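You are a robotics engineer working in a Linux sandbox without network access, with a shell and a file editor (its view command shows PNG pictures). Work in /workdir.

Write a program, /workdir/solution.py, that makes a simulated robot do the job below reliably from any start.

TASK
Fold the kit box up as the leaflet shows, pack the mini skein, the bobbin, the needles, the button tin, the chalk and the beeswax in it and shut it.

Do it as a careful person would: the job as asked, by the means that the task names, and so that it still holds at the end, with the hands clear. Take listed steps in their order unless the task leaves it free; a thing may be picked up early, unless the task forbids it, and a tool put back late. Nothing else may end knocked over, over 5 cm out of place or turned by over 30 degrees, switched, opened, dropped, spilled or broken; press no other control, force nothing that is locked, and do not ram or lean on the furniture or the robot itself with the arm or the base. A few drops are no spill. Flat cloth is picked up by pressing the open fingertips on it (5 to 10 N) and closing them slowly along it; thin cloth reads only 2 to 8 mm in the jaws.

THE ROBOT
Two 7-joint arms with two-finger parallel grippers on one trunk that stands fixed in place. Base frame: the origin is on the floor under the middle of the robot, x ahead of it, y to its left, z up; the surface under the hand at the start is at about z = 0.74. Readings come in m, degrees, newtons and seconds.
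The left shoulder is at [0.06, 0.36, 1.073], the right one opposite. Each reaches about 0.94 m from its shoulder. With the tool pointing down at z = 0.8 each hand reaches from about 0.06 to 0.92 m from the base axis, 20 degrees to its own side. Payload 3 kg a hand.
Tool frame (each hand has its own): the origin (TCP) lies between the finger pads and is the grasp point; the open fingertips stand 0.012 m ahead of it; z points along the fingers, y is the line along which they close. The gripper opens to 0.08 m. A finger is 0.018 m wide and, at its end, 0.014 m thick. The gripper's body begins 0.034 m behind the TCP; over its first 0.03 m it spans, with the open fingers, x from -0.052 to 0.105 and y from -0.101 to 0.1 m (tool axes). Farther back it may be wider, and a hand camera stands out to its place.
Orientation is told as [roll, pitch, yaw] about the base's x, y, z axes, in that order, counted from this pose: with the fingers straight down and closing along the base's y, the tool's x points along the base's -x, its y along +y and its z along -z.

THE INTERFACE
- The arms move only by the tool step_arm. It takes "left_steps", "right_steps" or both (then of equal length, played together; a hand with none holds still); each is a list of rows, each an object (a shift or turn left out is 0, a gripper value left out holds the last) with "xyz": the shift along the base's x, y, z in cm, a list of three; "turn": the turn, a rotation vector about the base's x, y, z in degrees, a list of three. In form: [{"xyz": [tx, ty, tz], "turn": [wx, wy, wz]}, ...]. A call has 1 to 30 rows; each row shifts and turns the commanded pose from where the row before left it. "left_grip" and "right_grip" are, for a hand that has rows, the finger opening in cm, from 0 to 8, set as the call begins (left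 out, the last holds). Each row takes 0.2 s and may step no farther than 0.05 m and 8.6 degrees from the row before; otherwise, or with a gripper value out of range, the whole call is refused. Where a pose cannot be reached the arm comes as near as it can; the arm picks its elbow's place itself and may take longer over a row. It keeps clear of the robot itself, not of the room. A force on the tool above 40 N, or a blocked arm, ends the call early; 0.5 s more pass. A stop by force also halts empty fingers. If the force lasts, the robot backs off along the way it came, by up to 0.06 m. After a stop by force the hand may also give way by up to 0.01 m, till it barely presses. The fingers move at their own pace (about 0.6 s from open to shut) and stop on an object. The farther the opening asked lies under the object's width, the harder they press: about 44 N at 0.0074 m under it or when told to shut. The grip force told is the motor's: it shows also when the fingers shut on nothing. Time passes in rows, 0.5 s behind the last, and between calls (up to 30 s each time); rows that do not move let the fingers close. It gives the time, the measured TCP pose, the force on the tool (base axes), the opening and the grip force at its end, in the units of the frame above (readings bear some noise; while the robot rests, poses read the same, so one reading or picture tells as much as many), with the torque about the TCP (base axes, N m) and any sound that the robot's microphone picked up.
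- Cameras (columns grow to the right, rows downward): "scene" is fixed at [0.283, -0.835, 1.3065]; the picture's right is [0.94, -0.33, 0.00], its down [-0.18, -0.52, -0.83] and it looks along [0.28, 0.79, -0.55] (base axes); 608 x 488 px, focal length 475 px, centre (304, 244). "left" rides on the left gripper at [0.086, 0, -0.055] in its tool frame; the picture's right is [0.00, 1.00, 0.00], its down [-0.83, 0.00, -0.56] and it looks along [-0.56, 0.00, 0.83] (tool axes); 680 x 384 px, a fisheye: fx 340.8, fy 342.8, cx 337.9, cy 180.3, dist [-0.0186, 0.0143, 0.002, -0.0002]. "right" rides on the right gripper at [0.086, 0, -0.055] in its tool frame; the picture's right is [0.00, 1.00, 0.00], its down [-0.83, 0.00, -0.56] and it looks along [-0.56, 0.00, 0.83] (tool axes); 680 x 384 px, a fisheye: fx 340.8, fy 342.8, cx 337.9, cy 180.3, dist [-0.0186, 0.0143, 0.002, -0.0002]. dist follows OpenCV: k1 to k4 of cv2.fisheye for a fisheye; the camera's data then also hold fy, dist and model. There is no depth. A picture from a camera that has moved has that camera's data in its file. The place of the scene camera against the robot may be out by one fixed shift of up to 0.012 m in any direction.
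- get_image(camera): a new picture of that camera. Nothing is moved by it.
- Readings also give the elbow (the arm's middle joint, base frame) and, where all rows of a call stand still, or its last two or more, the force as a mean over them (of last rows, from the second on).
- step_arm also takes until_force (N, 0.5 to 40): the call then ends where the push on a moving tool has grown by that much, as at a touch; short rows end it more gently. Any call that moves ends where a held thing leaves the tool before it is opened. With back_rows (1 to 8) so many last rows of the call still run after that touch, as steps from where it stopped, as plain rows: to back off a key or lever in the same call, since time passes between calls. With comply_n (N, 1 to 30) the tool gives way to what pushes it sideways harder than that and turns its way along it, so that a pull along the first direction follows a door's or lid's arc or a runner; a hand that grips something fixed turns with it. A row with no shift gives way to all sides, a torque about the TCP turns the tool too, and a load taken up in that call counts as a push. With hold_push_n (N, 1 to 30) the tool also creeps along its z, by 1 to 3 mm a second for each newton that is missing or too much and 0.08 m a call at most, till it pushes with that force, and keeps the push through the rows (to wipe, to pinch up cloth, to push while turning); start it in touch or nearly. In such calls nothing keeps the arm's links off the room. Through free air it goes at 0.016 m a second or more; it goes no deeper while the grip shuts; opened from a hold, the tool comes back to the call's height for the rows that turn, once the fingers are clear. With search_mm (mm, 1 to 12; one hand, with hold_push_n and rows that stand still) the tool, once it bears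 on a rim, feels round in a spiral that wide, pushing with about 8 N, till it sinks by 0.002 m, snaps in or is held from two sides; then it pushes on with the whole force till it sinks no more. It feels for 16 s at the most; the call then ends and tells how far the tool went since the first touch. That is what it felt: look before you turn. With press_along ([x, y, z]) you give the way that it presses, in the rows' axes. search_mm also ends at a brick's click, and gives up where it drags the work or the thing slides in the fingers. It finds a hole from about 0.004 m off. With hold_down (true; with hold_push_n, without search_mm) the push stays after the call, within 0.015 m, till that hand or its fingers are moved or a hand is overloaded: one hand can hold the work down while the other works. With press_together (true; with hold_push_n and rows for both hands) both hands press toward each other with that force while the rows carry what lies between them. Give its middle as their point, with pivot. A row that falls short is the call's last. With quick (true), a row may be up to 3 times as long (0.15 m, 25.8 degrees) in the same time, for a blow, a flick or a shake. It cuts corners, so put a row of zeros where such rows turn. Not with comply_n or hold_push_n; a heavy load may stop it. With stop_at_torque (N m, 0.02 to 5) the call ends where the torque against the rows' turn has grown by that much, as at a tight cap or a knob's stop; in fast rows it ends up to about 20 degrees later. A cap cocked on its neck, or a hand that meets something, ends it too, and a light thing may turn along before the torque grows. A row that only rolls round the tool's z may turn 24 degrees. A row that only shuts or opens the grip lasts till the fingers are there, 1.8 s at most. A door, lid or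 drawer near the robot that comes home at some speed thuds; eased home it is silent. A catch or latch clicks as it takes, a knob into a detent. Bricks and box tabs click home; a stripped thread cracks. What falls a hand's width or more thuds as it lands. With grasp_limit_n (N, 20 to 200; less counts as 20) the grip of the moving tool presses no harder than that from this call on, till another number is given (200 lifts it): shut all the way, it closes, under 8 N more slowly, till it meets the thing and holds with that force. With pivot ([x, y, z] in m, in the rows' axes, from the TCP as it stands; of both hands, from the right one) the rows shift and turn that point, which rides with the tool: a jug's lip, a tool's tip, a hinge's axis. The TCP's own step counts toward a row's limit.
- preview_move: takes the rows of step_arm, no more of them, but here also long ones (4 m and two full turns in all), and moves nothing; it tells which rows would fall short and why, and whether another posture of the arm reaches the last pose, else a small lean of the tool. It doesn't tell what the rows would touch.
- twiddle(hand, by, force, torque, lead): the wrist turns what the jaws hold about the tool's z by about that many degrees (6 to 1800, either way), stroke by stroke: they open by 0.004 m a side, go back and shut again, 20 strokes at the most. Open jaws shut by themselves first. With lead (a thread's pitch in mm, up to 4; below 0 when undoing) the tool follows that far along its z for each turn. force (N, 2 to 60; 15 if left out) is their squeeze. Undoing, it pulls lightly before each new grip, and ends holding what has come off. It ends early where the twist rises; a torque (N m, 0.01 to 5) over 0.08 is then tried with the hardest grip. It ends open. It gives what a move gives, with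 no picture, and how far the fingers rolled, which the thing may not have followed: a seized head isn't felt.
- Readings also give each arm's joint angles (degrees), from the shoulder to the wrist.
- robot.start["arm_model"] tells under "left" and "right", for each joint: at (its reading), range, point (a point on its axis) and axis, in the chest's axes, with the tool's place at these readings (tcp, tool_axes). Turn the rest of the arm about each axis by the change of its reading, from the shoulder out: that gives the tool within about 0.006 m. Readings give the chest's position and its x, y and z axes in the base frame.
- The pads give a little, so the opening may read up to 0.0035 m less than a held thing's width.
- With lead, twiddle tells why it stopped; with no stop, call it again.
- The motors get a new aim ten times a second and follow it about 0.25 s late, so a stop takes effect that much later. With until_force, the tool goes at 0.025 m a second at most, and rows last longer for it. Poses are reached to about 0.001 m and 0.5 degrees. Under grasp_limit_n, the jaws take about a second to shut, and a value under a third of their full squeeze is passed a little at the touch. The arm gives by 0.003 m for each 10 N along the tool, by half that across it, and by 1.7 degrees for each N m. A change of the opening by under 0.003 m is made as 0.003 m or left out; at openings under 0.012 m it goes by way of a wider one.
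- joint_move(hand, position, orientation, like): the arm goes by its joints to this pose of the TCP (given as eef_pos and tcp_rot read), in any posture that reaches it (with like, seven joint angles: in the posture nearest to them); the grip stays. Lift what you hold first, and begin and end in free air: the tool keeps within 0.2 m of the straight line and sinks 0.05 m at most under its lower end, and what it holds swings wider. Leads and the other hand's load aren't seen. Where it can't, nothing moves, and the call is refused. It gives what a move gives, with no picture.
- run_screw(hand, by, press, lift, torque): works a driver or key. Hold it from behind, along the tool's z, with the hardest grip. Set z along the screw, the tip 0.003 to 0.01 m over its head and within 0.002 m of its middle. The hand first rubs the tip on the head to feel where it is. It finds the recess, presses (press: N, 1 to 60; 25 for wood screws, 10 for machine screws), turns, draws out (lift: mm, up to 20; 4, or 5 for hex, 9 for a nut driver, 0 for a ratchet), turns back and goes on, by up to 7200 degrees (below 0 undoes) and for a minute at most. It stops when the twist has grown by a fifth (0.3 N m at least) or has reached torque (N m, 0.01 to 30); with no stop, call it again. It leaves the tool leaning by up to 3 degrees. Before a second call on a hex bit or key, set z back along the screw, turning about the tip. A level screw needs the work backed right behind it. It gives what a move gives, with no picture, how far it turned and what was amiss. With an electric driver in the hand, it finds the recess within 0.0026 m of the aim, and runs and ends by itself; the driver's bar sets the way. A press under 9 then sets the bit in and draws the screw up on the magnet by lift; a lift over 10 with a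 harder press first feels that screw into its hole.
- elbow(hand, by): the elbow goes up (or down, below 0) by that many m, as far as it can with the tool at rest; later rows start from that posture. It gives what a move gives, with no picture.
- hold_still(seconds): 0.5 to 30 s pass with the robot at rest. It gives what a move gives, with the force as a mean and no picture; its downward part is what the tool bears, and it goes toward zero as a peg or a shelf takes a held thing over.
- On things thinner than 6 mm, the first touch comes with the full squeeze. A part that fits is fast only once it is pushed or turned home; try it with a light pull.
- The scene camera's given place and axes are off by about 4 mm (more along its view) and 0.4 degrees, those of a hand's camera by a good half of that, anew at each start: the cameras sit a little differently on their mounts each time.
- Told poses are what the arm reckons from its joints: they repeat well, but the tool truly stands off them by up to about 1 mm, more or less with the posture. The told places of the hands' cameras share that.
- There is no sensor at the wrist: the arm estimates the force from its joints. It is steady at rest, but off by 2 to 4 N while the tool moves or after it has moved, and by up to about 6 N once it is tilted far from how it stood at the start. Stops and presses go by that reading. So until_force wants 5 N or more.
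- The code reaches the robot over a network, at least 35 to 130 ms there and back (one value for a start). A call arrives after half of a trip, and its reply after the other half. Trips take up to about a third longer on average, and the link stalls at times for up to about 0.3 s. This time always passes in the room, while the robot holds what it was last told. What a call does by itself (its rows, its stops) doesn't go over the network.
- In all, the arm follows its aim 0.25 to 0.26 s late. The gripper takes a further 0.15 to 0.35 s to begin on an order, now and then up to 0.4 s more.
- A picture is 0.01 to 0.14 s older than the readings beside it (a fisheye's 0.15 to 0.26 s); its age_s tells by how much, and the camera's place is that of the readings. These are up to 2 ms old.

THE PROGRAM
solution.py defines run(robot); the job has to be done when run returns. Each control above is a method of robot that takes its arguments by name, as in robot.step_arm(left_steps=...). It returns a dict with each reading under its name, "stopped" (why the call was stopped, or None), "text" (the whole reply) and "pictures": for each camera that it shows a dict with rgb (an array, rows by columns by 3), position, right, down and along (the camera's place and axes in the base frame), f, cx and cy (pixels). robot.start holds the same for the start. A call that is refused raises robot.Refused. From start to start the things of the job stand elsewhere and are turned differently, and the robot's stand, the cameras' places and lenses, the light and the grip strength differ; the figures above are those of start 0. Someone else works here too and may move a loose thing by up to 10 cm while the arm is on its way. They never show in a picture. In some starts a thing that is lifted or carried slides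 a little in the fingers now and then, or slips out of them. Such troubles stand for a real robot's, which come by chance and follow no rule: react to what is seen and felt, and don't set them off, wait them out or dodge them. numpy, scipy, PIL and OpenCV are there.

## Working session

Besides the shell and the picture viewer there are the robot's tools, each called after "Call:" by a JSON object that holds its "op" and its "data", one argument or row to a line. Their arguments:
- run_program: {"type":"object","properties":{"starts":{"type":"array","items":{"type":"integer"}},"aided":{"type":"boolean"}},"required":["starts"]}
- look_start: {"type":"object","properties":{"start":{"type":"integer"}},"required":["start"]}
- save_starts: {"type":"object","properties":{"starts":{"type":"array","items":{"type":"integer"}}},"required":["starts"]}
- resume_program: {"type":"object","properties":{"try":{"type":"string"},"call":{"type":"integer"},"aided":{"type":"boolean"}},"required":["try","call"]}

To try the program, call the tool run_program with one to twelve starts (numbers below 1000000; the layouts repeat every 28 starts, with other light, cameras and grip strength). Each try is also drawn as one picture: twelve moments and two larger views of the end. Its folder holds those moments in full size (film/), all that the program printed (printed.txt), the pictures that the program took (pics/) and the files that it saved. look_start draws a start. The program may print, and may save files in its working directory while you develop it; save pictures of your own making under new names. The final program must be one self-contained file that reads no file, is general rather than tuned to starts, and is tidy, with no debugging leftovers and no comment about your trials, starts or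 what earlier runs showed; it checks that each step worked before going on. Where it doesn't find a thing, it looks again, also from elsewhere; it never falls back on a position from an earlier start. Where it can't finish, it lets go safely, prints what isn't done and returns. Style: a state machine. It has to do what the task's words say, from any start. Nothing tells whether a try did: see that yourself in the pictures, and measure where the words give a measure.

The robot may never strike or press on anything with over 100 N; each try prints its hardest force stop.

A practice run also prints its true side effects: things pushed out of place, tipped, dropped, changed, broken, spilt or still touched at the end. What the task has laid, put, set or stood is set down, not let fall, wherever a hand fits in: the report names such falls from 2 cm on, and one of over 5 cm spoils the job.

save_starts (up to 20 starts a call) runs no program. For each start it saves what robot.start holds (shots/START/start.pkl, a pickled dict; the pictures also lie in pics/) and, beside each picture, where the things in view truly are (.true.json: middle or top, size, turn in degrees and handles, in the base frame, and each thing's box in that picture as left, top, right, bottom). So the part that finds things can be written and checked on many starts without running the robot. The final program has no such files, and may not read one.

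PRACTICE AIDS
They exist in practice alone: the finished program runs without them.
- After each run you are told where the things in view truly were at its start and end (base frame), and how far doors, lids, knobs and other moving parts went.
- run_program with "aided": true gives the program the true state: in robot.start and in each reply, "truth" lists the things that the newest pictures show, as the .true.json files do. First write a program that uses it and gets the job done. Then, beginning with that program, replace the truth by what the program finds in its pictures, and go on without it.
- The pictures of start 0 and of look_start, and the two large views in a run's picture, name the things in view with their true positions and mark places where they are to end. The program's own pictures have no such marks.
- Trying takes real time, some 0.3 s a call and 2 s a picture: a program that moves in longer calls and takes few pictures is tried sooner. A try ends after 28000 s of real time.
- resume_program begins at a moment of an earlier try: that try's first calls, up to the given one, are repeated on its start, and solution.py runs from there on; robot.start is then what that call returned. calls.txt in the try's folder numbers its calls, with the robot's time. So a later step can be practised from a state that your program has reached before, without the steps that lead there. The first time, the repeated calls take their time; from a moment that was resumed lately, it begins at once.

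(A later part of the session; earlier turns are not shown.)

```bash
cd /workdir; cat v/fake.py
```

```text
"""kinematic dry run: python3 v/fake.py layout [layout..]  (v = verbose)"""
import sys,glob,pickle,time; sys.path.insert(0,'/workdir')
exec(''.join(open(f).read() for f in sorted(glob.glob('/workdir/src/[abcd]_*.py'))))
np.set_printoptions(precision=3,suppress=True,linewidth=200)
LAY=pickle.load(open('/workdir/v/layouts.pkl','rb'))
def rod(ax,a):
    K=np.zeros((7,3,3)); K[:,0,1]=-ax[:,2];K[:,0,2]=ax[:,1];K[:,1,0]=ax[:,2];K[:,1,2]=-ax[:,0];K[:,2,0]=-ax[:,1];K[:,2,1]=ax[:,0]
    return np.eye(3)+np.sin(a)[:,None,None]*K+(1-np.cos(a))[:,None,None]*K@K
def cross(a,b): return np.array([a[1]*b[2]-a[2]*b[1],a[2]*b[0]-a[0]*b[2],a[0]*b[1]-a[1]*b[0]])
def fk(c,q):
    T=rod(c.axes/np.linalg.norm(c.axes,axis=1)[:,None],np.radians(q-c.rest)); R=np.eye(3); t=np.zeros(3); P=[];A=[]
    for p,a,j in zip(c.points,c.axes,T):
        P.append(R@p+t);A.append(R@a); t=t+R@(p-j@p); R=R@j
    return R@c.tcp+t,R@c.rotation,np.array(P),np.array(A)
def swv(P):
    d=P[5]-P[1]; l=cross([0,0,1],d); u=cross(d,l); o=P[3]-P[1]
    return np.degrees(np.arctan2(o@l/np.linalg.norm(l),o@u/np.linalg.norm(u)))
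def track(c,q,p,R):
    for _ in range(12):
        t,Rt,P,A=fk(c,q); E=R@Rt.T; e=np.r_[p-t,0.15*np.array([E[2,1]-E[1,2],E[0,2]-E[2,0],E[1,0]-E[0,1]])]
        if np.linalg.norm(e)<2e-4: break
        J=np.r_[np.cross(A,t-P).T,0.3*A.T]
        for _ in range(2):
            dq=np.degrees(J.T@np.linalg.solve(J@J.T+1e-5*np.eye(6),e)); out=(q+dq<c.limits[0])|(q+dq>c.limits[1])
            if not out.any(): break
            J[:,out]=0
        q=np.clip(q+dq*min(1,15/np.abs(dq).max()),*c.limits)
    return q,np.linalg.norm(e),(t,Rt,P,A)
S12=np.linspace(0,1,8)[:,None]
def spheres(k):
    t,R,P,A=k; z=R[:,2]
    parts=((P[3],P[5],0.065),(P[6]-z*0.15,P[6]+z*0.01,0.052),(P[5],P[6]-z*0.107,0.055),(t-z*0.065-R[:,1]*0.07,t-z*0.065+R[:,1]*0.07,0.035),(t-z*0.055+R[:,0]*0.086,t-z*0.08+R[:,0]*0.03,0.022))
    return np.vstack([a+(b-a)*S12 for a,b,r in parts]),np.repeat([r for *_,r in parts],8)
NM=['fore','flange','wrist','hand','cam']
class Fake:
    class Refused(Exception): pass
    def __init__(s,lay):
        s.start=pickle.load(open(f'/workdir/shots/{lay}/start.pkl','rb')); s.c={h:Chain(s.start,h) for h in HANDS}
        s.q={h:np.array(s.start[h+'_joint angles']) for h in HANDS}; s.k={h:fk(s.c[h],s.q[h]) for h in HANDS}
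        s.cmd={h:s.k[h][:2] for h in HANDS}; s.w=dict.fromkeys(HANDS,0.08); s.t=0; s.stats={}; s.want=0.003
    def who(s):
        fr=sys._getframe(2); names=[]
        while fr:
            names.append((fr.f_code.co_name,fr.f_lineno)); fr=fr.f_back
        n=[x for x,_ in names if x not in('step_arm','joint_move','call','move','creep','set_grip','travel','wait','note','<module>','main')]
        st=[x for x in n if x in('survey','place_blank','fold_sides','fold_front_ears','fold_front','fold_back_ears','fold_lid','fold_wings','pack','shut')]
        return (st[-1] if st else '')+'.'+n[0]
    def note(s,w,hs,err):
        d=s.stats.setdefault(w,dict(gap=(9,''),el=0,err={},lim={},sw={}))
        (a,ra),(b,rb)=spheres(s.k[LEFT]),spheres(s.k[RIGHT]); D=np.linalg.norm(a[:,None]-b,axis=2)-ra[:,None]-rb
        i,j=np.unravel_index(D.argmin(),D.shape); d['gap']=min(d['gap'],(D[i,j],NM[i//8]+'/'+NM[j//8])); d['el']=max(d['el'],s.k[LEFT][2][3][1])
        for h in hs:
            m=np.minimum(s.q[h]-s.c[h].limits[0],s.c[h].limits[1]-s.q[h]); d['lim'][h]=min(d['lim'].get(h,(999,0)),(m.min(),m.argmin()+1))
            d['err'][h]=max(d['err'].get(h,0),err.get(h,0)); d['sw'][h]=swv(s.k[h][2])
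    def reply(s):
        r=dict(s.start); r.update(stopped=None,text='click',t=s.t)
        for h in HANDS:
            p,R=s.cmd[h]; r[h+'_eef_pos']=p; r[h+'_tcp_rot']=Rotation.from_matrix(R@DOWN).as_euler('xyz',degrees=True); r[h+'_joint angles']=s.q[h]
            r[h+'_gripper_width']=s.w[h]; r[h+'_gripper_force']=20; r[h+'_ft_force']=[-25*OWN_SIDE[h],0,0]
        return r
    def step_arm(s,**a):
        hs=[h for h in HANDS if h+'_steps' in a]; w=s.who()
        assert len({len(a[h+'_steps']) for h in hs})==1 and len(a[hs[0]+'_steps'])<=30
        for h in HANDS:
            if h+'_grip' in a:
                assert 0<=a[h+'_grip']<=8.0001,a[h+'_grip']
                s.w[h]=a[h+'_grip']/100
                if s.w[h]<0.006: s.w[h]=0.009 if 'front' in w.split('.')[1] and h==LEFT else s.want if w.endswith('pick') else 0.003
        for k in range(len(a[hs[0]+'_steps'])):
            err={}; s.t+=0.2
            for h in hs:
                row=a[h+'_steps'][k]; assert np.linalg.norm(row['xyz'])<=5 and np.linalg.norm(row['turn'])<=8.6
                s.cmd[h]=s.cmd[h][0]+np.array(row['xyz'])/100,Rotation.from_rotvec(row['turn'],degrees=True).as_matrix()@s.cmd[h][1]
                s.q[h],err[h],s.k[h]=track(s.c[h],s.q[h],*s.cmd[h])
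            s.note(w,hs,err)
        if 'c' in sys.argv: print(w,' '.join(f'{h[0]} s{swv(s.k[h][2]):.0f}' for h in hs))
        s.t+=0.6; return s.reply()
    def joint_move(s,hand,position,orientation,like):
        s.cmd[hand]=np.array(position),turn('xyz',orientation)@DOWN; w=s.who(); q0=s.q[hand]
        for f in np.linspace(0,1,10):
            s.q[hand]=q0+(np.array(like)-q0)*f; s.k[hand]=fk(s.c[hand],s.q[hand]); s.note(w+'*',[hand],{})
        s.t+=2.5; return s.reply()
    def hold_still(s,seconds): s.t+=seconds; return s.reply()
    def get_image(s,camera): r=s.reply(); return r
class FakeEyes(Eyes):
    def picture(s,h): return None
    def survey(s):
        s.overlook(); L=LAY[s.lay]; s.box=Box(Frame(*L['frame']),{}); s.arms.frame=s.box.frame

        go_home(s.arms); s.table=Table.__new__(Table); s.table.__dict__=L['table']; s.true={t[0]:Thing(*t) for t in L['things']}; s.note_things([]); s.arms.turning_y=s.table.end-0.15
    def note_things(s,p): s.things.update({n:t for n,t in s.true.items() if n not in J.packed}); return dict(s.true)
    def track_box(s,p,d=()): s.box=Box(s.arms.frame,s.box.angles); return True
Eyes=FakeEyes
def check(s): s.eyes.find_box()
Job.take_stock=check
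_pick=pick; _pull=pull_in
def pick(arms,g,width):
    arms.robot.want=width; _pick(arms,g,width); R=arms.aimed(LEFT)[1]
    if R[2,2]>-0.999: print('  lean',np.degrees(np.arcsin(R[2,:2])).round(),'w',width,'z',arms.aimed(LEFT)[0][2].round(4))
def pull_in(arms,thing,yaw,room): _pull(arms,thing,yaw,room); J.eyes.true[thing.name]=thing._replace(place=thing.place-PULL*heading(yaw)); print('  pull',thing.name,yaw)
_solve=Chain.solve
def solve(s,t,R,sw):
    q=_solve(s,t,R,sw)
    if q is None: print('  NOSOL',t,Rotation.from_matrix(R@DOWN).as_euler('xyz',degrees=True),sw)
    return q
Chain.solve=solve
_eased=Chain.eased; EAS={}
def eased(s,tip,R):
    R2=_eased(s,tip,R); a=np.degrees(Rotation.from_matrix(R2@R.T).magnitude())
    if a>0.5:
        fr=sys._getframe(1)
        while fr.f_code.co_name in ('tcp_for','rows','move','travel','creep','set_grip','fly','eased','<listcomp>','<dictcomp>'): fr=fr.f_back
        k=(fr.f_code.co_name,'L' if s.points[0][1]>0 else 'R',round(tip[2]-TABLE_Z,2)); EAS[k]=max(EAS.get(k,0),round(a))
    return R2
Chain.eased=eased
def main():
    global J
    for lay in [int(x) for x in sys.argv[1:] if x.isdigit()]:
        r=Fake(lay); FakeEyes.lay=lay; J=Job(r); J.run(J.survey); print(f'=== layout {lay} t={r.t:.0f}')
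        for w,d in r.stats.items():
            bad=d['gap'][0]<(0.006 if 'wings.lift' in w else 0.02) or d['el']>0.42 or max(d['err'].values())>0.001 or min(d['lim'].values())[0]<2.5
            if bad or 'v' in sys.argv:
                print(f"  {w:32s} gap {d['gap'][0]*1e3:.0f} {d['gap'][1]} el {d['el']:.2f} "+' '.join(f"{h[0].upper()}: q{d['lim'][h][1]} {d['lim'][h][0]:.0f} e{d['err'][h]*1e3:.0f} s{d['sw'][h]:.0f}" for h in d['lim']))
main()
if 'e' in sys.argv: print(*[f'{k[0]} {k[1]} z{k[2]} {v}' for k,v in sorted(EAS.items())],sep='; ')
```

```bash
cd /workdir; cat src/b_vision.py src/b_vision2.py
```

```text
# ---------------------------------------------------------------------------------- pictures

GRID = 0.004
GRID_X, GRID_Y = np.arange(0.1, 1.1, GRID), np.arange(-0.8, 0.7, GRID)
TABLE_GRID = np.stack(np.meshgrid(GRID_X, GRID_Y, [TABLE_Z], indexing="ij"), -1)[:, :, 0]
CARD_WARMTH = 0.26
BLEED = 0.5          # pixels by which blur spreads the card's colour


class Picture:
    """A hand camera's picture, taken with open jaws. Its colours are the log ratios warmth
    (red to blue), green and light, each less that of the table top."""

    def __init__(self, hand, shot, mount, table=None):
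        self.hand = hand
        self.told = np.array(shot["position"]), np.array([shot["right"], shot["down"], shot["along"]])
        self.focal, self.centre = np.array([shot["f"], shot["fy"]]), np.array([shot["cx"], shot["cy"]])
        self.lens = np.polynomial.Polynomial([1, *shot["dist"]])
        self.correct(mount)
        red, green, blue = cv2.split(np.log(cv2.GaussianBlur(shot["rgb"].astype(np.float32), (0, 0), 1) + 4))
        colours = np.dstack([red - blue, green - (red + blue) / 2, (red + green + blue) / 3])
        right, down = np.abs(np.indices(red.shape).T - self.centre[::-1]).T[::-1] / self.focal[:, None, None]
        down[:int(self.centre[1])] = 0
        self.valid = ~((right > 0.29) & (down > np.where(right < 0.64, 0.2, 0.36)))
        samples = self.from_above(colours)[np.outer(np.abs(GRID_X - 0.62) < 0.2, np.abs(GRID_Y) < 0.5)]
        samples = samples[np.isfinite(samples[:, 0])]
        warmth = np.percentile(samples[:, 0], 15) if table is None else table[0]
        samples = samples[np.abs(samples[:, 0] - warmth) < 0.07]
        self.table = np.median(samples, axis=0) if table is None or len(samples) > 100 else table
        self.colours = colours - self.table
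        warmth = self.colours[..., 0]
        self.card = np.interp(warmth, [0.1, 0.28, 0.55, 0.7], [-1, 1, 1, -1]).astype(np.float32) * self.valid

    def correct(self, mount):
        """Applies the shift and turn by which the camera sits off its told place."""
        position, axes = self.told
        self.position = position + mount[:3] @ axes
        self.axes = Rotation.from_rotvec(mount[3:]).as_matrix() @ axes

    def project(self, points):
        local = (points - self.position) @ self.axes.T
        radius = np.linalg.norm(local[..., :2], axis=-1, keepdims=True) + 1e-9
        angle = np.minimum(np.arctan2(radius, local[..., 2:]), 1.5)
        return self.centre + self.focal * local[..., :2] / radius * angle * self.lens(angle ** 2)

    def rays(self, pixels):
        """Unit directions in the camera's axes."""
        flat = (pixels - self.centre) / self.focal
        angle = radius = np.linalg.norm(flat, axis=-1, keepdims=True) + 1e-9
        for _ in range(6):
            angle = radius / self.lens(angle ** 2)
        return np.concatenate([flat / radius * np.sin(angle), np.cos(angle)], axis=-1)

    def onto_table(self, ways):
        return (self.position + ways * (TABLE_Z - self.position[2]) / np.minimum(ways[..., 2:], -1e-3))[..., :2]

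    @staticmethod
    def sample(image, pixels):
        return cv2.remap(image, pixels.astype(np.float32), None, cv2.INTER_LINEAR)

    def shows(self, pixels):
        return self.sample(self.valid.astype(np.float32), pixels) > 0.99

    def from_above(self, image):
        """The image as it falls on the table grid, with NaN where nothing is seen."""
        pixels = self.project(TABLE_GRID)
        view = self.sample(image, pixels)
        view[~self.shows(pixels)] = np.nan
        return view


# ----------------------------------------------------------------------------------- the box

def mirrored(*half):
    return [*half, *[(-u, v) for u, v in half[::-1]]]


def panel_name(side, part, end=None):
    return " ".join(filter(None, [{NEAR: "near", FAR: "far"}[side], {FRONT: "front", BACK: "back"}.get(end), part]))


def blank_panels():
    """Each panel's parent, the way from its crease outward, and its outline in the flat blank,
    which begins on the crease."""
    top, inner = HALF_V + WALL, HALF_V + WALL + WALL_TOP
    lid, edge, rim = -HALF_V - BACK_WALL, HALF_U + WALL, LID_U + WING
    panels = {
        "floor": (None, (0, 0), mirrored((HALF_U, -HALF_V), (HALF_U, HALF_V))),
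        "front wall": ("floor", (0, 1), mirrored((HALF_U, HALF_V), (HALF_U, top))),
        "wall top": ("front wall", (0, 1), mirrored((HALF_U, top), (HALF_U, inner))),
        "inner wall": ("wall top", (0, 1), mirrored((0.0975, inner), (0.0975, inner + INNER))),
        "back wall": ("floor", (0, -1), mirrored((HALF_U, -HALF_V), (HALF_U, lid))),
        "lid": ("back wall", (0, -1), mirrored((LID_U, lid), (LID_U, -LID_END))),
        "flap": ("lid", (0, -1), mirrored((0.092, -LID_END), (0.08, -LID_END - FLAP))),
    }
    wall = [(HALF_U, -EAR_V), (HALF_U, EAR_V), (edge, EAR_V), (edge, -EAR_V)]
    ear = [(0.1045, EAR_V), (0.152, EAR_V), (0.152, 0.142), (0.143, 0.163), (0.1045, 0.163)]
    wing = [(LID_U, -0.166), (0.113, -0.171), (0.128, -0.187), (rim, -0.214), (rim, -0.337), (LID_U, -0.355)]
    for side in (NEAR, FAR):
        panels[panel_name(side, "wall")] = "floor", (side, 0), np.multiply(wall, (side, 1))
        panels[panel_name(side, "wing")] = "lid", (side, 0), np.multiply(wing, (side, 1))
        for end in (FRONT, BACK):
            panels[panel_name(side, "ear", end)] = panel_name(side, "wall"), (0, end), np.multiply(ear, (side, end))
    return panels


PANELS = blank_panels()


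def rim_points():
    """Points round both faces of every panel, as rows of panel, place and way along the rim."""
    rims = []
    for index, (_, _, outline) in enumerate(PANELS.values()):
        for z in (-HALF_CARD, HALF_CARD):
            rim = []
            for start, way in zip(outline, np.roll(outline, -1, axis=0) - outline):
                length = np.linalg.norm(way)
                rim += [(index, *(start + way * share), z, *way / length, 0)
                        for share in np.linspace(0, 1, 1 + int(length / 0.008), endpoint=False)]
            rims.append(np.array(rim))
    return np.vstack(rims), np.cumsum([len(rim) for rim in rims])[:-1]


RIMS, RIM_ENDS = rim_points()


class Box:
    """Where the box lies and how far each crease is folded, in degrees."""

    def __init__(self, frame, angles):
        self.frame, self.angles = frame, {name: angles.get(name, 0.0) for name in PANELS}

    def folded(self, angles):
        return Box(self.frame, {**self.angles, **angles})

    def rims(self):
        """The rim points and the ways along the rim, in the base frame."""
        swings = Rotation.from_rotvec([np.array([dv, -du, 0]) * self.angles[name]
                                       for name, (_, (du, dv), _) in PANELS.items()], degrees=True).as_matrix()
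        places = {None: (self.frame.axes, self.frame.to_base([0, 0, HALF_CARD]))}
        for (name, (parent, _, outline)), swing in zip(PANELS.items(), swings):
            rotation, shift = places[parent]
            crease = np.array([*outline[0], 0])
            places[name] = rotation @ swing, shift + rotation @ (crease - swing @ crease)
        rotations, shifts = (np.array([places[name][k] for name in PANELS])[RIMS[:, 0].astype(int)] for k in (0, 1))
        points, ways = (np.einsum("nij,nj->ni", rotations, part) for part in (RIMS[:, 1:4], RIMS[:, 4:]))
        return points + shifts, ways


def silhouette(pixels, shape):
    mask = np.zeros(shape, np.uint8)
    for face in np.split(np.round(16 * pixels).astype(np.int32), RIM_ENDS):
        cv2.fillPoly(mask, [face], 1, shift=4)
    return mask


def overlap(box, pictures):
    """Card less bare ground within the box's silhouettes, in pixels."""
    points = box.rims()[0]
    return sum(float(picture.card[silhouette(picture.project(points), picture.card.shape) > 0].sum())
               for picture in pictures)


def search_table(box, pictures):
    """The box of that shape where its footprint covers the most card."""
    card = np.nansum([picture.from_above(picture.card) for picture in pictures], axis=0).clip(-1, 1)
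    middle = 115

    def match(yaw):
        points = Box(Frame(0, 0, yaw), box.angles).rims()[0]
        footprint = silhouette(points[:, 1::-1] / GRID + middle, (2 * middle + 1,) * 2)
        cover = cv2.filter2D(card, -1, footprint.astype(np.float32), borderType=cv2.BORDER_CONSTANT)
        row, column = np.unravel_index(cover.argmax(), cover.shape)
        return cover.max(), GRID_X[row], GRID_Y[column], yaw

    return Box(Frame(*max(map(match, range(-60, 61, 2)))[1:]), box.angles)


def search_angle(box, name, pictures):
    """The box with that crease at its best angle; where nothing tells, it stays as it was."""
    expected = box.angles[name]
    angle = max([expected, *range(0, 105, 4)],
                key=lambda angle: overlap(box.folded({name: angle}), pictures) - 4 * abs(angle - expected))
    return box.folded({name: angle})


def trace_outline(box, picture, reach):
    """Looks for the card's border within `reach` pixels of the silhouette's. Gives the rim
    points where it is found, the rays to it, and how many rim points were tried."""
    points, ways = box.rims()
    pixels = picture.project(points)
    along = picture.project(points + 0.001 * ways) - pixels
    normals = along[:, ::-1] * [1, -1] / (np.linalg.norm(along, axis=1, keepdims=True) + 1e-9)
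    mask = silhouette(pixels, picture.card.shape).astype(np.float32)

    def lines(offsets, chosen=slice(None)):
        return pixels[chosen, None] + normals[chosen, None] * np.array(offsets)[:, None]

    normals *= np.where(np.diff(picture.sample(mask, lines([-3, 3]))) < 0, 1, -1)
    on_border = (picture.sample(mask, lines([-6, -3, -1, 1.7, 4, 7])) > 0.5) == [1, 1, 1, 0, 0, 0]
    chosen = np.flatnonzero(on_border.all(axis=1) & picture.shows(lines([-reach - 4, reach + 4])).all(axis=1))
    if not len(chosen):
        return chosen, np.zeros((0, 3)), 0
    offsets = np.arange(-reach - 4, reach + 4.1, 0.5)
    profiles = picture.sample(picture.colours[..., 0].copy(), lines(offsets, chosen)).clip(0, CARD_WARMTH + 0.04)
    steps = cv2.filter2D(profiles, -1, np.linspace(1, -1, 13)[None] / 3.5)[:, 8:-8]
    best = (steps * (1 - 0.3 * (offsets[8:-8] / reach) ** 2)).argmax(axis=1)
    found = (steps[np.arange(len(chosen)), best] > 0.06) & (best > 0) & (best < steps.shape[1] - 1)
    borders = pixels[chosen] + normals[chosen] * (offsets[8 + best, None] - BLEED)
    return chosen[found], picture.rays(borders[found]), len(chosen)


def fit_box(box, pictures, creases, mounts=None):
    """Fits the place and those creases to the card's border, and with `mounts` the cameras'
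    too. Gives the box and the share of its silhouettes' border that the pictures bear out."""
    expected = np.array([box.angles[name] for name in creases])
    values = np.r_[box.frame.x, box.frame.y, box.frame.yaw, expected, np.zeros(12 if mounts else 0)]
    spreads = np.r_[0.1, 0.1, 20, np.full(len(creases), 8), np.tile(np.repeat([0.0015, 0.003], 3), 2 if mounts else 0)]
    prior = values.copy()

    def unpack(values):
        if mounts:
            mounts.update(zip(HANDS, values[-12:].reshape(2, 6)))
            for picture in pictures:
                picture.correct(mounts[picture.hand])
        return Box(Frame(*values[:3]), {**box.angles, **dict(zip(creases, values[3:]))})

    def misses(values):
        points, ways = unpack(values).rims()
        parts = []
        for picture, (chosen, rays, _) in zip(pictures, traces):
            sight = points[chosen] - picture.position
            normals = np.cross(rays @ picture.axes, ways[chosen])
            angles = (sight * normals).sum(axis=1) / np.linalg.norm(sight, axis=1) / np.linalg.norm(normals, axis=1)
            parts.append(angles * picture.focal[0])
        return np.concatenate(parts)

    def errors(values):
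        pixels = misses(values)
        return np.r_[0.3 * pixels / (1 + (pixels / (reach / 3)) ** 2) ** 0.25, (values - prior) / spreads]

    for reach in (20, 10, 5, 5):
        traces = [trace_outline(unpack(values), picture, reach) for picture in pictures]
        values = least_squares(errors, values, x_scale=spreads, max_nfev=8).x
    return unpack(values), np.sum(np.abs(misses(values)) < 2.5) / max(60, sum(trace[2] for trace in traces))


# -------------------------------------------------------------------------------- the things

def oblong(length, width, corner=0.0):
    ways = heading(np.arange(7.5, 360, 15)).T
    return np.sign(ways) * [length / 2 - corner, width / 2 - corner] + corner * ways


class Kind(NamedTuple):
    hue: tuple        # its range in degrees, from warmth toward green
    strength: tuple   # the range of that colour's strength
    coloured: tuple   # the heights between which it has that colour
    outline: object   # from above, as it lies between jaws that close along y
    symmetry: int     # the least turn after which it can be gripped alike
    slot: tuple       # its (u, v) in the box

    @property
    def width(self):
        return np.ptp(self.outline[:, 1])


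HEXAGON = 0.02 * heading(np.arange(0, 360, 60)).T
KINDS = {
    "mini skein": Kind((135, 168), (0.5, 3), (0.006, 0.016), oblong(0.065, 0.035, 0.015), 180, (0.038, -0.0575)),
    "bobbin": Kind((-60, 9), (0.47, 0.8), (0, 0.021), oblong(0.034, 0.034, 0.017), 10, (-0.038, 0.069)),
    "needles": Kind((230, 290), (0.22, 1), (0, 0.016), oblong(0.08, 0.024), 180, (-0.038, -0.05)),
    "button tin": Kind((170, 200), (0.35, 2), (0.012, 0.018), oblong(0.046, 0.046, 0.023), 10, (-0.038, 0.021)),
    "chalk": Kind((-8, 10), (0.8, 3), (0, 0.017), oblong(0.052, 0.04), 180, (0.038, 0.0105)),
    "beeswax": Kind((10.5, 25), (0.6, 3), (0, 0.017), HEXAGON, 60, (0.038, 0.066)),
}
WAYS = heading(np.arange(0, 360, 7.5)).T


class Thing(NamedTuple):
    name: str
    place: object     # (x, y)
    yaw: float
    misfit: float     # how far its silhouette is from the expected one, in metres
    distance: float   # from the camera

    def outline(self):
        return self.place + KINDS[self.name].outline @ turn("z", self.yaw)[:2, :2].T


def fit_thing(name, picture, pixels):
    """Fits the thing's outline to a patch's border, by how far each reaches in every direction."""
    kind = KINDS[name]
    eye, height = picture.position[:2], picture.position[2] - TABLE_Z
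    shadow = ((picture.onto_table(picture.rays(pixels) @ picture.axes) - eye) @ WAYS.T).max(axis=0)
    reach = np.min([shadow * (1 - z / height) for z in kind.coloured], axis=0)
    yaws = np.arange(kind.symmetry)
    left = reach - (kind.outline @ turn("z", -yaws[:, None])[:, :2, :2] @ WAYS.T).max(axis=1)
    places = 2 * left @ WAYS / len(WAYS)
    left -= places @ WAYS.T
    best = left.std(axis=1).argmin()
    misfit = left[best].std() + 0.3 * abs(left[best].mean())
    return Thing(name, eye + places[best], float(yaws[best]), misfit, np.hypot(np.linalg.norm(places[best]), height))


def spot_things(picture):
    """Every patch of a thing's colour, fitted as that thing."""
    strength, hue = cv2.cartToPolar(picture.colours[..., 0], picture.colours[..., 1], angleInDegrees=True)
    things = []
    for name, kind in KINDS.items():
        mask = (((hue - kind.hue[0]) % 360 < np.ptp(kind.hue)) & picture.valid
                & (kind.strength[0] < strength) & (strength < kind.strength[1])).astype(np.uint8)
        mask = cv2.morphologyEx(mask, cv2.MORPH_CLOSE, np.ones((3, 3)))
        for border in cv2.findContours(mask, cv2.RETR_EXTERNAL, cv2.CHAIN_APPROX_NONE)[0]:
            x, y, width, height = cv2.boundingRect(border)
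            if mask[y:y + height, x:x + width].sum() > max(40, 0.3 * cv2.contourArea(cv2.convexHull(border))):
                things.append(fit_thing(name, picture, border[:, 0].astype(float)))
    return things


# --------------------------------------------------------------------------------- the table

def grid_cells(places):
    """(column, row) in the table grid."""
    return (places[..., 1::-1] - [GRID_Y[0], GRID_X[0]]) / GRID


def first_border(views, axis, lines, within):
    """The first of these grid lines along which the colour changes nearly everywhere."""
    changes = seen = 0
    for view in views:
        view = np.moveaxis(view, axis, 0)[:, within]
        change = np.abs(view[lines - 1] - view[lines + 1])
        changes += (change > [0.04, 0.04, 0.08]).any(axis=-1).sum(axis=1)
        seen += np.isfinite(change[..., 0]).sum(axis=1)
    borders = lines[changes > 0.45 * seen + 10]
    if not len(borders):
        raise Setback("the table's border is not in sight")
    return borders[0]


class Table:
    """The table's front edge, its left end, where the room's wall is, what stands on it, and
    up to which x it is free of that."""

    def __init__(self, pictures, box, things):
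        covered = silhouette(grid_cells(box.rims()[0]), TABLE_GRID.shape[:2])
        for thing in things:
            cv2.circle(covered, np.round(grid_cells(thing.place)).astype(int).tolist(), 13, 1, -1)
        covered = cv2.dilate(covered, np.ones((5, 5))) > 0
        views = np.array([picture.from_above(picture.colours) for picture in pictures])
        views[:, covered] = np.nan
        near = views.copy()
        near[[np.linalg.norm(TABLE_GRID - picture.position, axis=-1) > 0.6 for picture in pictures]] = np.nan
        inward = np.flatnonzero(GRID_X < box.frame.x)[:0:-1]
        self.edge = GRID_X[first_border(near, 0, inward, (GRID_Y > -0.6) & (GRID_Y < 0.45))] - GRID / 2
        outward = np.flatnonzero(GRID_Y > 0.4)[:-1]
        self.end = GRID_Y[first_border(near, 1, outward, (GRID_X > self.edge) & (GRID_X < self.edge + 0.5))] + GRID
        bare = (np.abs(views) < [0.08, 0.08, 0.45]).all(axis=-1).any(axis=0)
        taken = np.isfinite(views[..., 0]).any(axis=0) & ~bare
        taken = cv2.morphologyEx(taken.astype(np.uint8), cv2.MORPH_OPEN, np.ones((7, 7))) > 0
        self.obstacles = TABLE_GRID[taken & (GRID_X[:, None] > self.edge + 0.1) & (GRID_Y < self.end - 0.03)][:, :2]
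        self.free_to = self.obstacles[np.abs(self.obstacles[:, 1] + 0.2) < 0.35, 0].min(initial=1)
```

```bash
cd /workdir; cat src/c_pack.py src/c_plan.py src/c_shut.py
```

```text
# ----------------------------------------------------------------------------------- packing

HOVER_Z = 0.1
CARRY_Z = 0.035      # clears the things on the table
OVER_WALL_Z = 0.075
GRASP_Z = 0.0065
RELEASE_Z = 0.0125   # the palm just clears the walls
GRASP_MARGIN = 0.009
GENTLE_N, FIRM_N = 20, 200
TURNING_V = HALF_V + 0.09
PUT_YAW = -90
NUDGE = 0.04


def bearing(arms, place):
    """The direction from the left shoulder to that (u, v), in the box frame."""
    u, v = place - arms.frame.from_base(arms.chains[LEFT].points[0])[:2]
    return np.degrees(np.arctan2(v, u))


def fly_over(arms, place, yaw):
    """Takes the open left hand over that (u, v), by the joints where the way is long."""
    (tip, rotation), goal = arms.aimed(LEFT), at(*place, HOVER_Z, tool(yaw))
    if np.linalg.norm(tip - goal[0]) > 0.05 or rotation[:, 1] @ goal[1][:, 1] < cosd(30):
        fly(arms, LEFT, goal)
    arms.move({LEFT: [goal] * 3}, {LEFT: 0.08})


def pick(arms, grasp, width):
    def pose(z):
        return at(*grasp.place, z, tool(grasp.yaw))

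    fly_over(arms, grasp.place, grasp.yaw)
    arms.move({LEFT: [pose(0.05), pose(0.03)]}, {LEFT: width + 2 * GRASP_MARGIN}, step=0.02)
    arms.move({LEFT: [pose(grasp.z)]}, step=0.006, until_force=12)
    arms.move({LEFT: [pose(grasp.z)] * 6}, {LEFT: 0}, grasp_limit_n=GENTLE_N)
    if not 0.7 * width < arms.opening(LEFT) < width + 0.008:
        let_go(arms)
        raise Setback("the thing is not squarely in the jaws")


def carry(arms, grasp, u):
    """Takes the thing low over the table to the front wall, turns it there and lifts it."""
    z = CARRY_Z if grasp.place[1] > HALF_V + 0.055 else OVER_WALL_Z
    lifted = at(*grasp.place, z, tool(grasp.yaw))
    places = np.linspace(way_out(arms, lifted)[0][0][:2], [u, TURNING_V], 4)
    wrist = grasp.yaw - bearing(arms, places[0])
    arms.move({LEFT: [lifted] + [at(*place, z, tool(wrist + bearing(arms, place))) for place in places]})
    arms.travel(LEFT, at(u, TURNING_V, z, tool(PUT_YAW)), 0)
    arms.move({LEFT: [at(u, HALF_V + 0.06, OVER_WALL_Z, tool(PUT_YAW))]})


def holds_thing(arms):
    return arms.opening(LEFT) > 0.015 and arms.reply["left_gripper_force"] > GENTLE_N / 4


def let_go(arms):
    pose = arms.aimed(LEFT)
    arms.move({LEFT: [pose] * 4 + [shifted(pose, dz=HOVER_Z - pose[0][2])]},
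              {LEFT: min(0.08, arms.opening(LEFT) + 0.012)}, grasp_limit_n=FIRM_N)


def set_down(arms, z):
    if arms.touch_down(LEFT, z, 0.006, 10) > 0.034:
        raise Setback("something is in the way")
    let_go(arms)


def put(arms, slot):
    arms.move({LEFT: [at(*slot, OVER_WALL_Z, tool(PUT_YAW))]})
    arms.move({LEFT: [at(*slot, 0.036, tool(PUT_YAW))]}, until_force=10)
    if not holds_thing(arms):
        raise Setback("the thing has left the jaws")
    set_down(arms, RELEASE_Z)


def put_back(arms):
    """Sets the thing down on the table before the box."""
    (u, v, _), rotation = arms.pose(LEFT)
    arms.move({LEFT: [at(u, v, OVER_WALL_Z, rotation), at(u, TURNING_V, OVER_WALL_Z, rotation)]})
    set_down(arms, GRASP_Z)


def nudge_thing(arms, nudge):
    """The shut fingers press lightly on a thing's top and draw it along."""
    def pose(place, z):
        return at(*place, z, turn("z", nudge.yaw) @ tool(0, nudge.lean))

    fly_over(arms, nudge.hover, nudge.yaw)
    arms.move({LEFT: [pose(nudge.start, z) for z in (0.08, 0.05, 0.028)]}, {LEFT: 0})
    z = arms.touch_down(LEFT, 0.01, 0.002, 6) - 0.002
    arms.move({LEFT: [pose(nudge.start, z)] * 3 + [pose(nudge.end, z)]}, step=0.003)
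    arms.move({LEFT: [pose(nudge.end, z + 0.01), pose(nudge.end, HOVER_Z)]})


# ---------------------------------------------------------------------------------- planning

WALL_GAP = 0.018     # between the table's end and the room's wall
LEANS_BACK = 0.03    # the leaflet, from its foot to the height of the palm
LEAST_ROOM = 0.004
WRIST_RANGE = -198, 108
# The hand's body and its camera from above, at yaw 0.
BODY = np.array([[[-0.052, -0.101], [0.052, 0.101]], [[-0.115, -0.035], [0, 0.035]]])


def clearance(points, rectangle):
    """How far the nearest point lies outside a rectangle, given by its low and high corner."""
    return np.maximum(rectangle[0] - points, points - rectangle[1]).max(axis=1).min(initial=1)


def outlines(things):
    return np.vstack([np.zeros((0, 2))] + [thing.outline() for thing in things])


class Room(NamedTuple):
    """What a step needs of the box's place."""
    beyond: float     # free on the far side of its middle
    ahead: float      # free on the front's side of its middle
    highest_y: float  # for the arms' reach


SIDES_ROOM = Room(0.23, 0.26, -0.1)
EAR_ROOM = Room(0.195, 0.23, -0.07)
FRONT_ROOM = Room(0.195, 0.275, -0.1)
BACK_ROOM = Room(0.23, 0.143, 0.03)
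PACKING_ROOM = Room(0.21, 0.25, -0.11)


def work_place(table, things, room):
    x = max(min(0.5, table.free_to - room.beyond), table.edge + 0.135)
    points = outlines(things)
    return Frame(x, min(room.highest_y, points[np.abs(points[:, 0] - x) < 0.2, 1].min(initial=1) - room.ahead))


class Grasp(NamedTuple):
    merit: float
    yaw: float
    z: float
    hand_room: float
    finger_room: float
    place: object     # (u, v)


class Nudge(NamedTuple):
    yaw: float
    lean: float
    hover: object     # (u, v), as are start and end
    start: object
    end: object
    thing: Thing      # as it will lie then


class Reach:
    """Plans the left hand's approach to a thing. Its body has to keep clear of what is tall,
    its fingers of what is low."""

    def __init__(self, arms, table, others):
        self.arms, self.table = arms, table
        corners = np.c_[PANELS["floor"][2], np.zeros(4)]
        self.tray = arms.frame.to_base(np.linspace(corners, np.roll(corners, 1, axis=0), 30).reshape(-1, 3))[:, :2]
        wall = np.c_[GRID_X, np.full(len(GRID_X), table.end + WALL_GAP)]
        self.tall = np.vstack([table.obstacles + [LEANS_BACK, 0], wall])
        self.low = np.vstack([self.tray, outlines(others)])

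    def place(self, thing):
        return self.arms.frame.from_base([*thing.place, 0])[:2]

    def room(self, points, parts, thing, yaw):
        around = (points - thing.place) @ turn("z", yaw + self.arms.frame.yaw)[:2, :2]
        return min(clearance(around, part) for part in parts)

    def yaws(self, thing, step):
        """The yaws, in such steps from the thing's own, that the wrist allows there and on the way out."""
        pose = at(*self.place(thing), HOVER_Z, tool())
        yaws = thing.yaw - self.arms.frame.yaw + np.arange(-540, 361, step)
        wrists = np.array([yaws - bearing(self.arms, tip[:2]) for tip, _ in (pose, *way_out(self.arms, pose))])
        return yaws[np.all((WRIST_RANGE[0] < wrists) & (wrists < WRIST_RANGE[1]), axis=0)]

    def grasp(self, thing):
        """The best way to grip a thing, with the room that it leaves the hand and the fingers."""
        kind, place = KINDS[thing.name], self.place(thing)
        reach = kind.width / 2 + GRASP_MARGIN + FINGER_THICK
        fingers = np.array([[[-FINGER, -reach], [FINGER, reach]]])

        def turned(yaw):
            slant = abs(self.arms.tcp_for(LEFT, at(*place, GRASP_Z, tool(yaw)))[1][2, 1])
            over_tray = self.room(self.tray, BODY, thing, yaw) < LEAST_ROOM
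            z = max(RELEASE_Z - 0.001 if over_tray else GRASP_Z, 0.002 + slant * reach)
            hand, finger = self.room(self.tall, BODY, thing, yaw), self.room(self.low, fingers, thing, yaw)
            merit = 3 * min(hand, 0.02) + min(finger, 0.012) - z - 0.03 * slant - 2e-5 * abs(yaw - PUT_YAW)
            return Grasp(merit, yaw, z, hand, finger, place)

        return max(map(turned, self.yaws(thing, kind.symmetry)))

    def nudge(self, thing):
        """The best way to draw a thing to where it can be gripped better. Where even the hand's
        short side is too long, it leans toward its camera."""
        def hand_room(thing, yaw):
            return min(self.room(self.tall, BODY, thing, yaw), 0.02)

        def merit(moved):
            edge = moved.place[0] - self.table.edge
            return self.grasp(moved).merit + 3 * hand_room(moved, yaw) + 3 * min(edge, 0.06)

        yaw = max(self.yaws(thing, 3), key=lambda yaw: hand_room(thing, yaw) - 2e-5 * abs(yaw - PUT_YAW))
        moved = max((thing._replace(place=thing.place + NUDGE * way) for way in WAYS[::4]), key=merit)
        tight = hand_room(thing, yaw) < LEAST_ROOM
        aside = -0.004 * tight * heading(yaw)
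        start, end = self.place(thing), self.place(moved)
        return Nudge(yaw, -15 * tight, start + 5 * aside, start + aside, end + aside, moved)


# ---------------------------------------------------------------------------------- shutting

def front_finger(v, z, lean):
    """The left hand's shut fingers before the front wall."""
    return at(0, v, z, across(LEFT, lean))


def lid_finger(wall, lid, reach, lean=35):
    """The right hand's shut fingers on the lid's outer face, or under its end while it is low."""
    total = wall + lid
    if total + lean < 90:
        place = lid_point(wall, lid, LID, 0.002) - 0.011 * heading(lean) - 0.02 * heading(90 + lean)
    else:
        place = lid_point(wall, lid, reach, 0.002 + FINGER * abs(sind(total + lean)))
    return at(0, *place, across(RIGHT, lean))


def push_lid(lid):
    """Close to the lid's crease, so that the back wall stays up."""
    return lid_finger(np.interp(lid, [60, 76], [91, 90]), lid, 0.055, np.interp(lid, [10, 50], [35, 10]))


def barring():
    """The left hand's way down to where it keeps the tray from sliding."""
    return [front_finger(*place) for place in ((0.17, 0.09, 20), (0.125, 0.04, 35), (0.116, 0.04, 35))]


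def stand_lid(arms):
    """Holds the lid up by its flap until the crease keeps it high enough for a hand to get under."""
    def grip(wall):
        return flap_grip(wall, np.clip(wall - 45, 0, 40))

    arms.move({RIGHT: [shifted(grip(0), dv=-0.01, dz=0.09), shifted(grip(0), dv=-0.01)], LEFT: barring()}, {LEFT: 0})
    arms.move({RIGHT: [grip(0)] * 7}, {RIGHT: 0})
    if not 0.001 < arms.opening(RIGHT) < 0.006:
        raise Setback("the flap is not in the jaws")
    arms.move({RIGHT: [grip(wall) for wall in (*range(5, 95, 5), 90, 90)]}, step=0.025)
    arms.wait(10)
    arms.move({RIGHT: [grip(wall) for wall in range(85, 35, -5)]}, step=0.025)
    arms.move({RIGHT: [grip(40)] * 3 + [shifted(grip(40), dz=0.065), home(arms, RIGHT)],
               LEFT: [*barring()[::-1], home(arms, LEFT)]}, {RIGHT: 0.05})


def sweep_lid_over(arms, slope):
    """The right hand gets under the straight lid, stands it up, slides down its back and tips it over."""
    under = lid_finger(slope - 4, 0, LID)
    arms.move({RIGHT: [shifted(under, dv=-0.08, dz=0.17), shifted(under, dv=-0.07), under], LEFT: barring()},
              dict.fromkeys(HANDS, 0))
    arms.move({RIGHT: [lid_finger(wall, 3, LID - 0.02) for wall in np.linspace(slope, 85, 7)]
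               + [lid_finger(88, 3, reach) for reach in (0.16, 0.1, 0.055, 0.055)]}, step=0.02)
    arms.move({RIGHT: [push_lid(lid) for lid in range(6, 58, 2)]}, step=0.007)


def shove_lid_over(arms, lid):
    """For a lid that has sprung back to that bend, which would only bend more under a push high up."""
    arc = [lid_finger(wall, lid, 0.016) for wall in range(45, 95, 5)]
    arms.move({RIGHT: [shifted(arc[0], dv=-0.25, dz=0.15), shifted(arc[0], dv=-0.2)], LEFT: barring()},
              dict.fromkeys(HANDS, 0))
    arms.move({RIGHT: arc[:1]}, step=0.015)
    arms.move({RIGHT: arc + [lid_finger(90, angle, 0.016) for angle in np.linspace(lid, 56, 8)]}, step=0.003)
    arms.move({RIGHT: [push_lid(57)]}, step=0.004)


def tuck_flap(arms):
    """The left fingers' corner rubs up the flap's face and bends it in behind the front wall.
    That keeps the lid against the right hand, whose friction holds the tray in place."""
    def tuck(lid, flap, reach, gap=0.0):
        way = 90 - lid - flap
        corner = lid_point(90, lid) + reach * heading(way) + (HALF_CARD + gap) * heading(way + 90)
        v, z = corner + FINGER * heading(-20)
        return front_finger(v, max(z, 0.066), 20)

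    way_up = (0.14, 0.045, 22), (0.16, 0.06, 15), (0.165, 0.08, 15), (0.165, 0.125, 20), (0.165, 0.125, 20)
    arms.move({LEFT: [front_finger(*place) for place in way_up] + [tuck(70, 48, 0.037, 0.02)],
               RIGHT: [push_lid(lid) for lid in (57, 60, 66, 66, 72)]})
    arms.move({LEFT: [tuck(70, flap, np.interp(flap, [45, 90], [0.037, 0.022])) for flap in range(45, 115, 5)]},
              step=0.005)
    lids = [*range(73, 85), 84, 84]
    arms.move({LEFT: [tuck(lid - 2, 190 - lid, 0.02) for lid in lids], RIGHT: [push_lid(lid) for lid in lids]})
    arms.move({LEFT: [front_finger(0.14, 0.075, 20), front_finger(0.16, 0.12, 10), home(arms, LEFT)]})


def press_lid_home(arms):
    arms.move({RIGHT: [push_lid(lid) for lid in range(85, 94)]})
    arms.wait(10)
    arms.move({RIGHT: [shifted(push_lid(93), dz=0.015)]}, step=0.004)
    arms.move({RIGHT: [shifted(push_lid(93), dv=-0.03, dz=0.08), home(arms, RIGHT)]})
```

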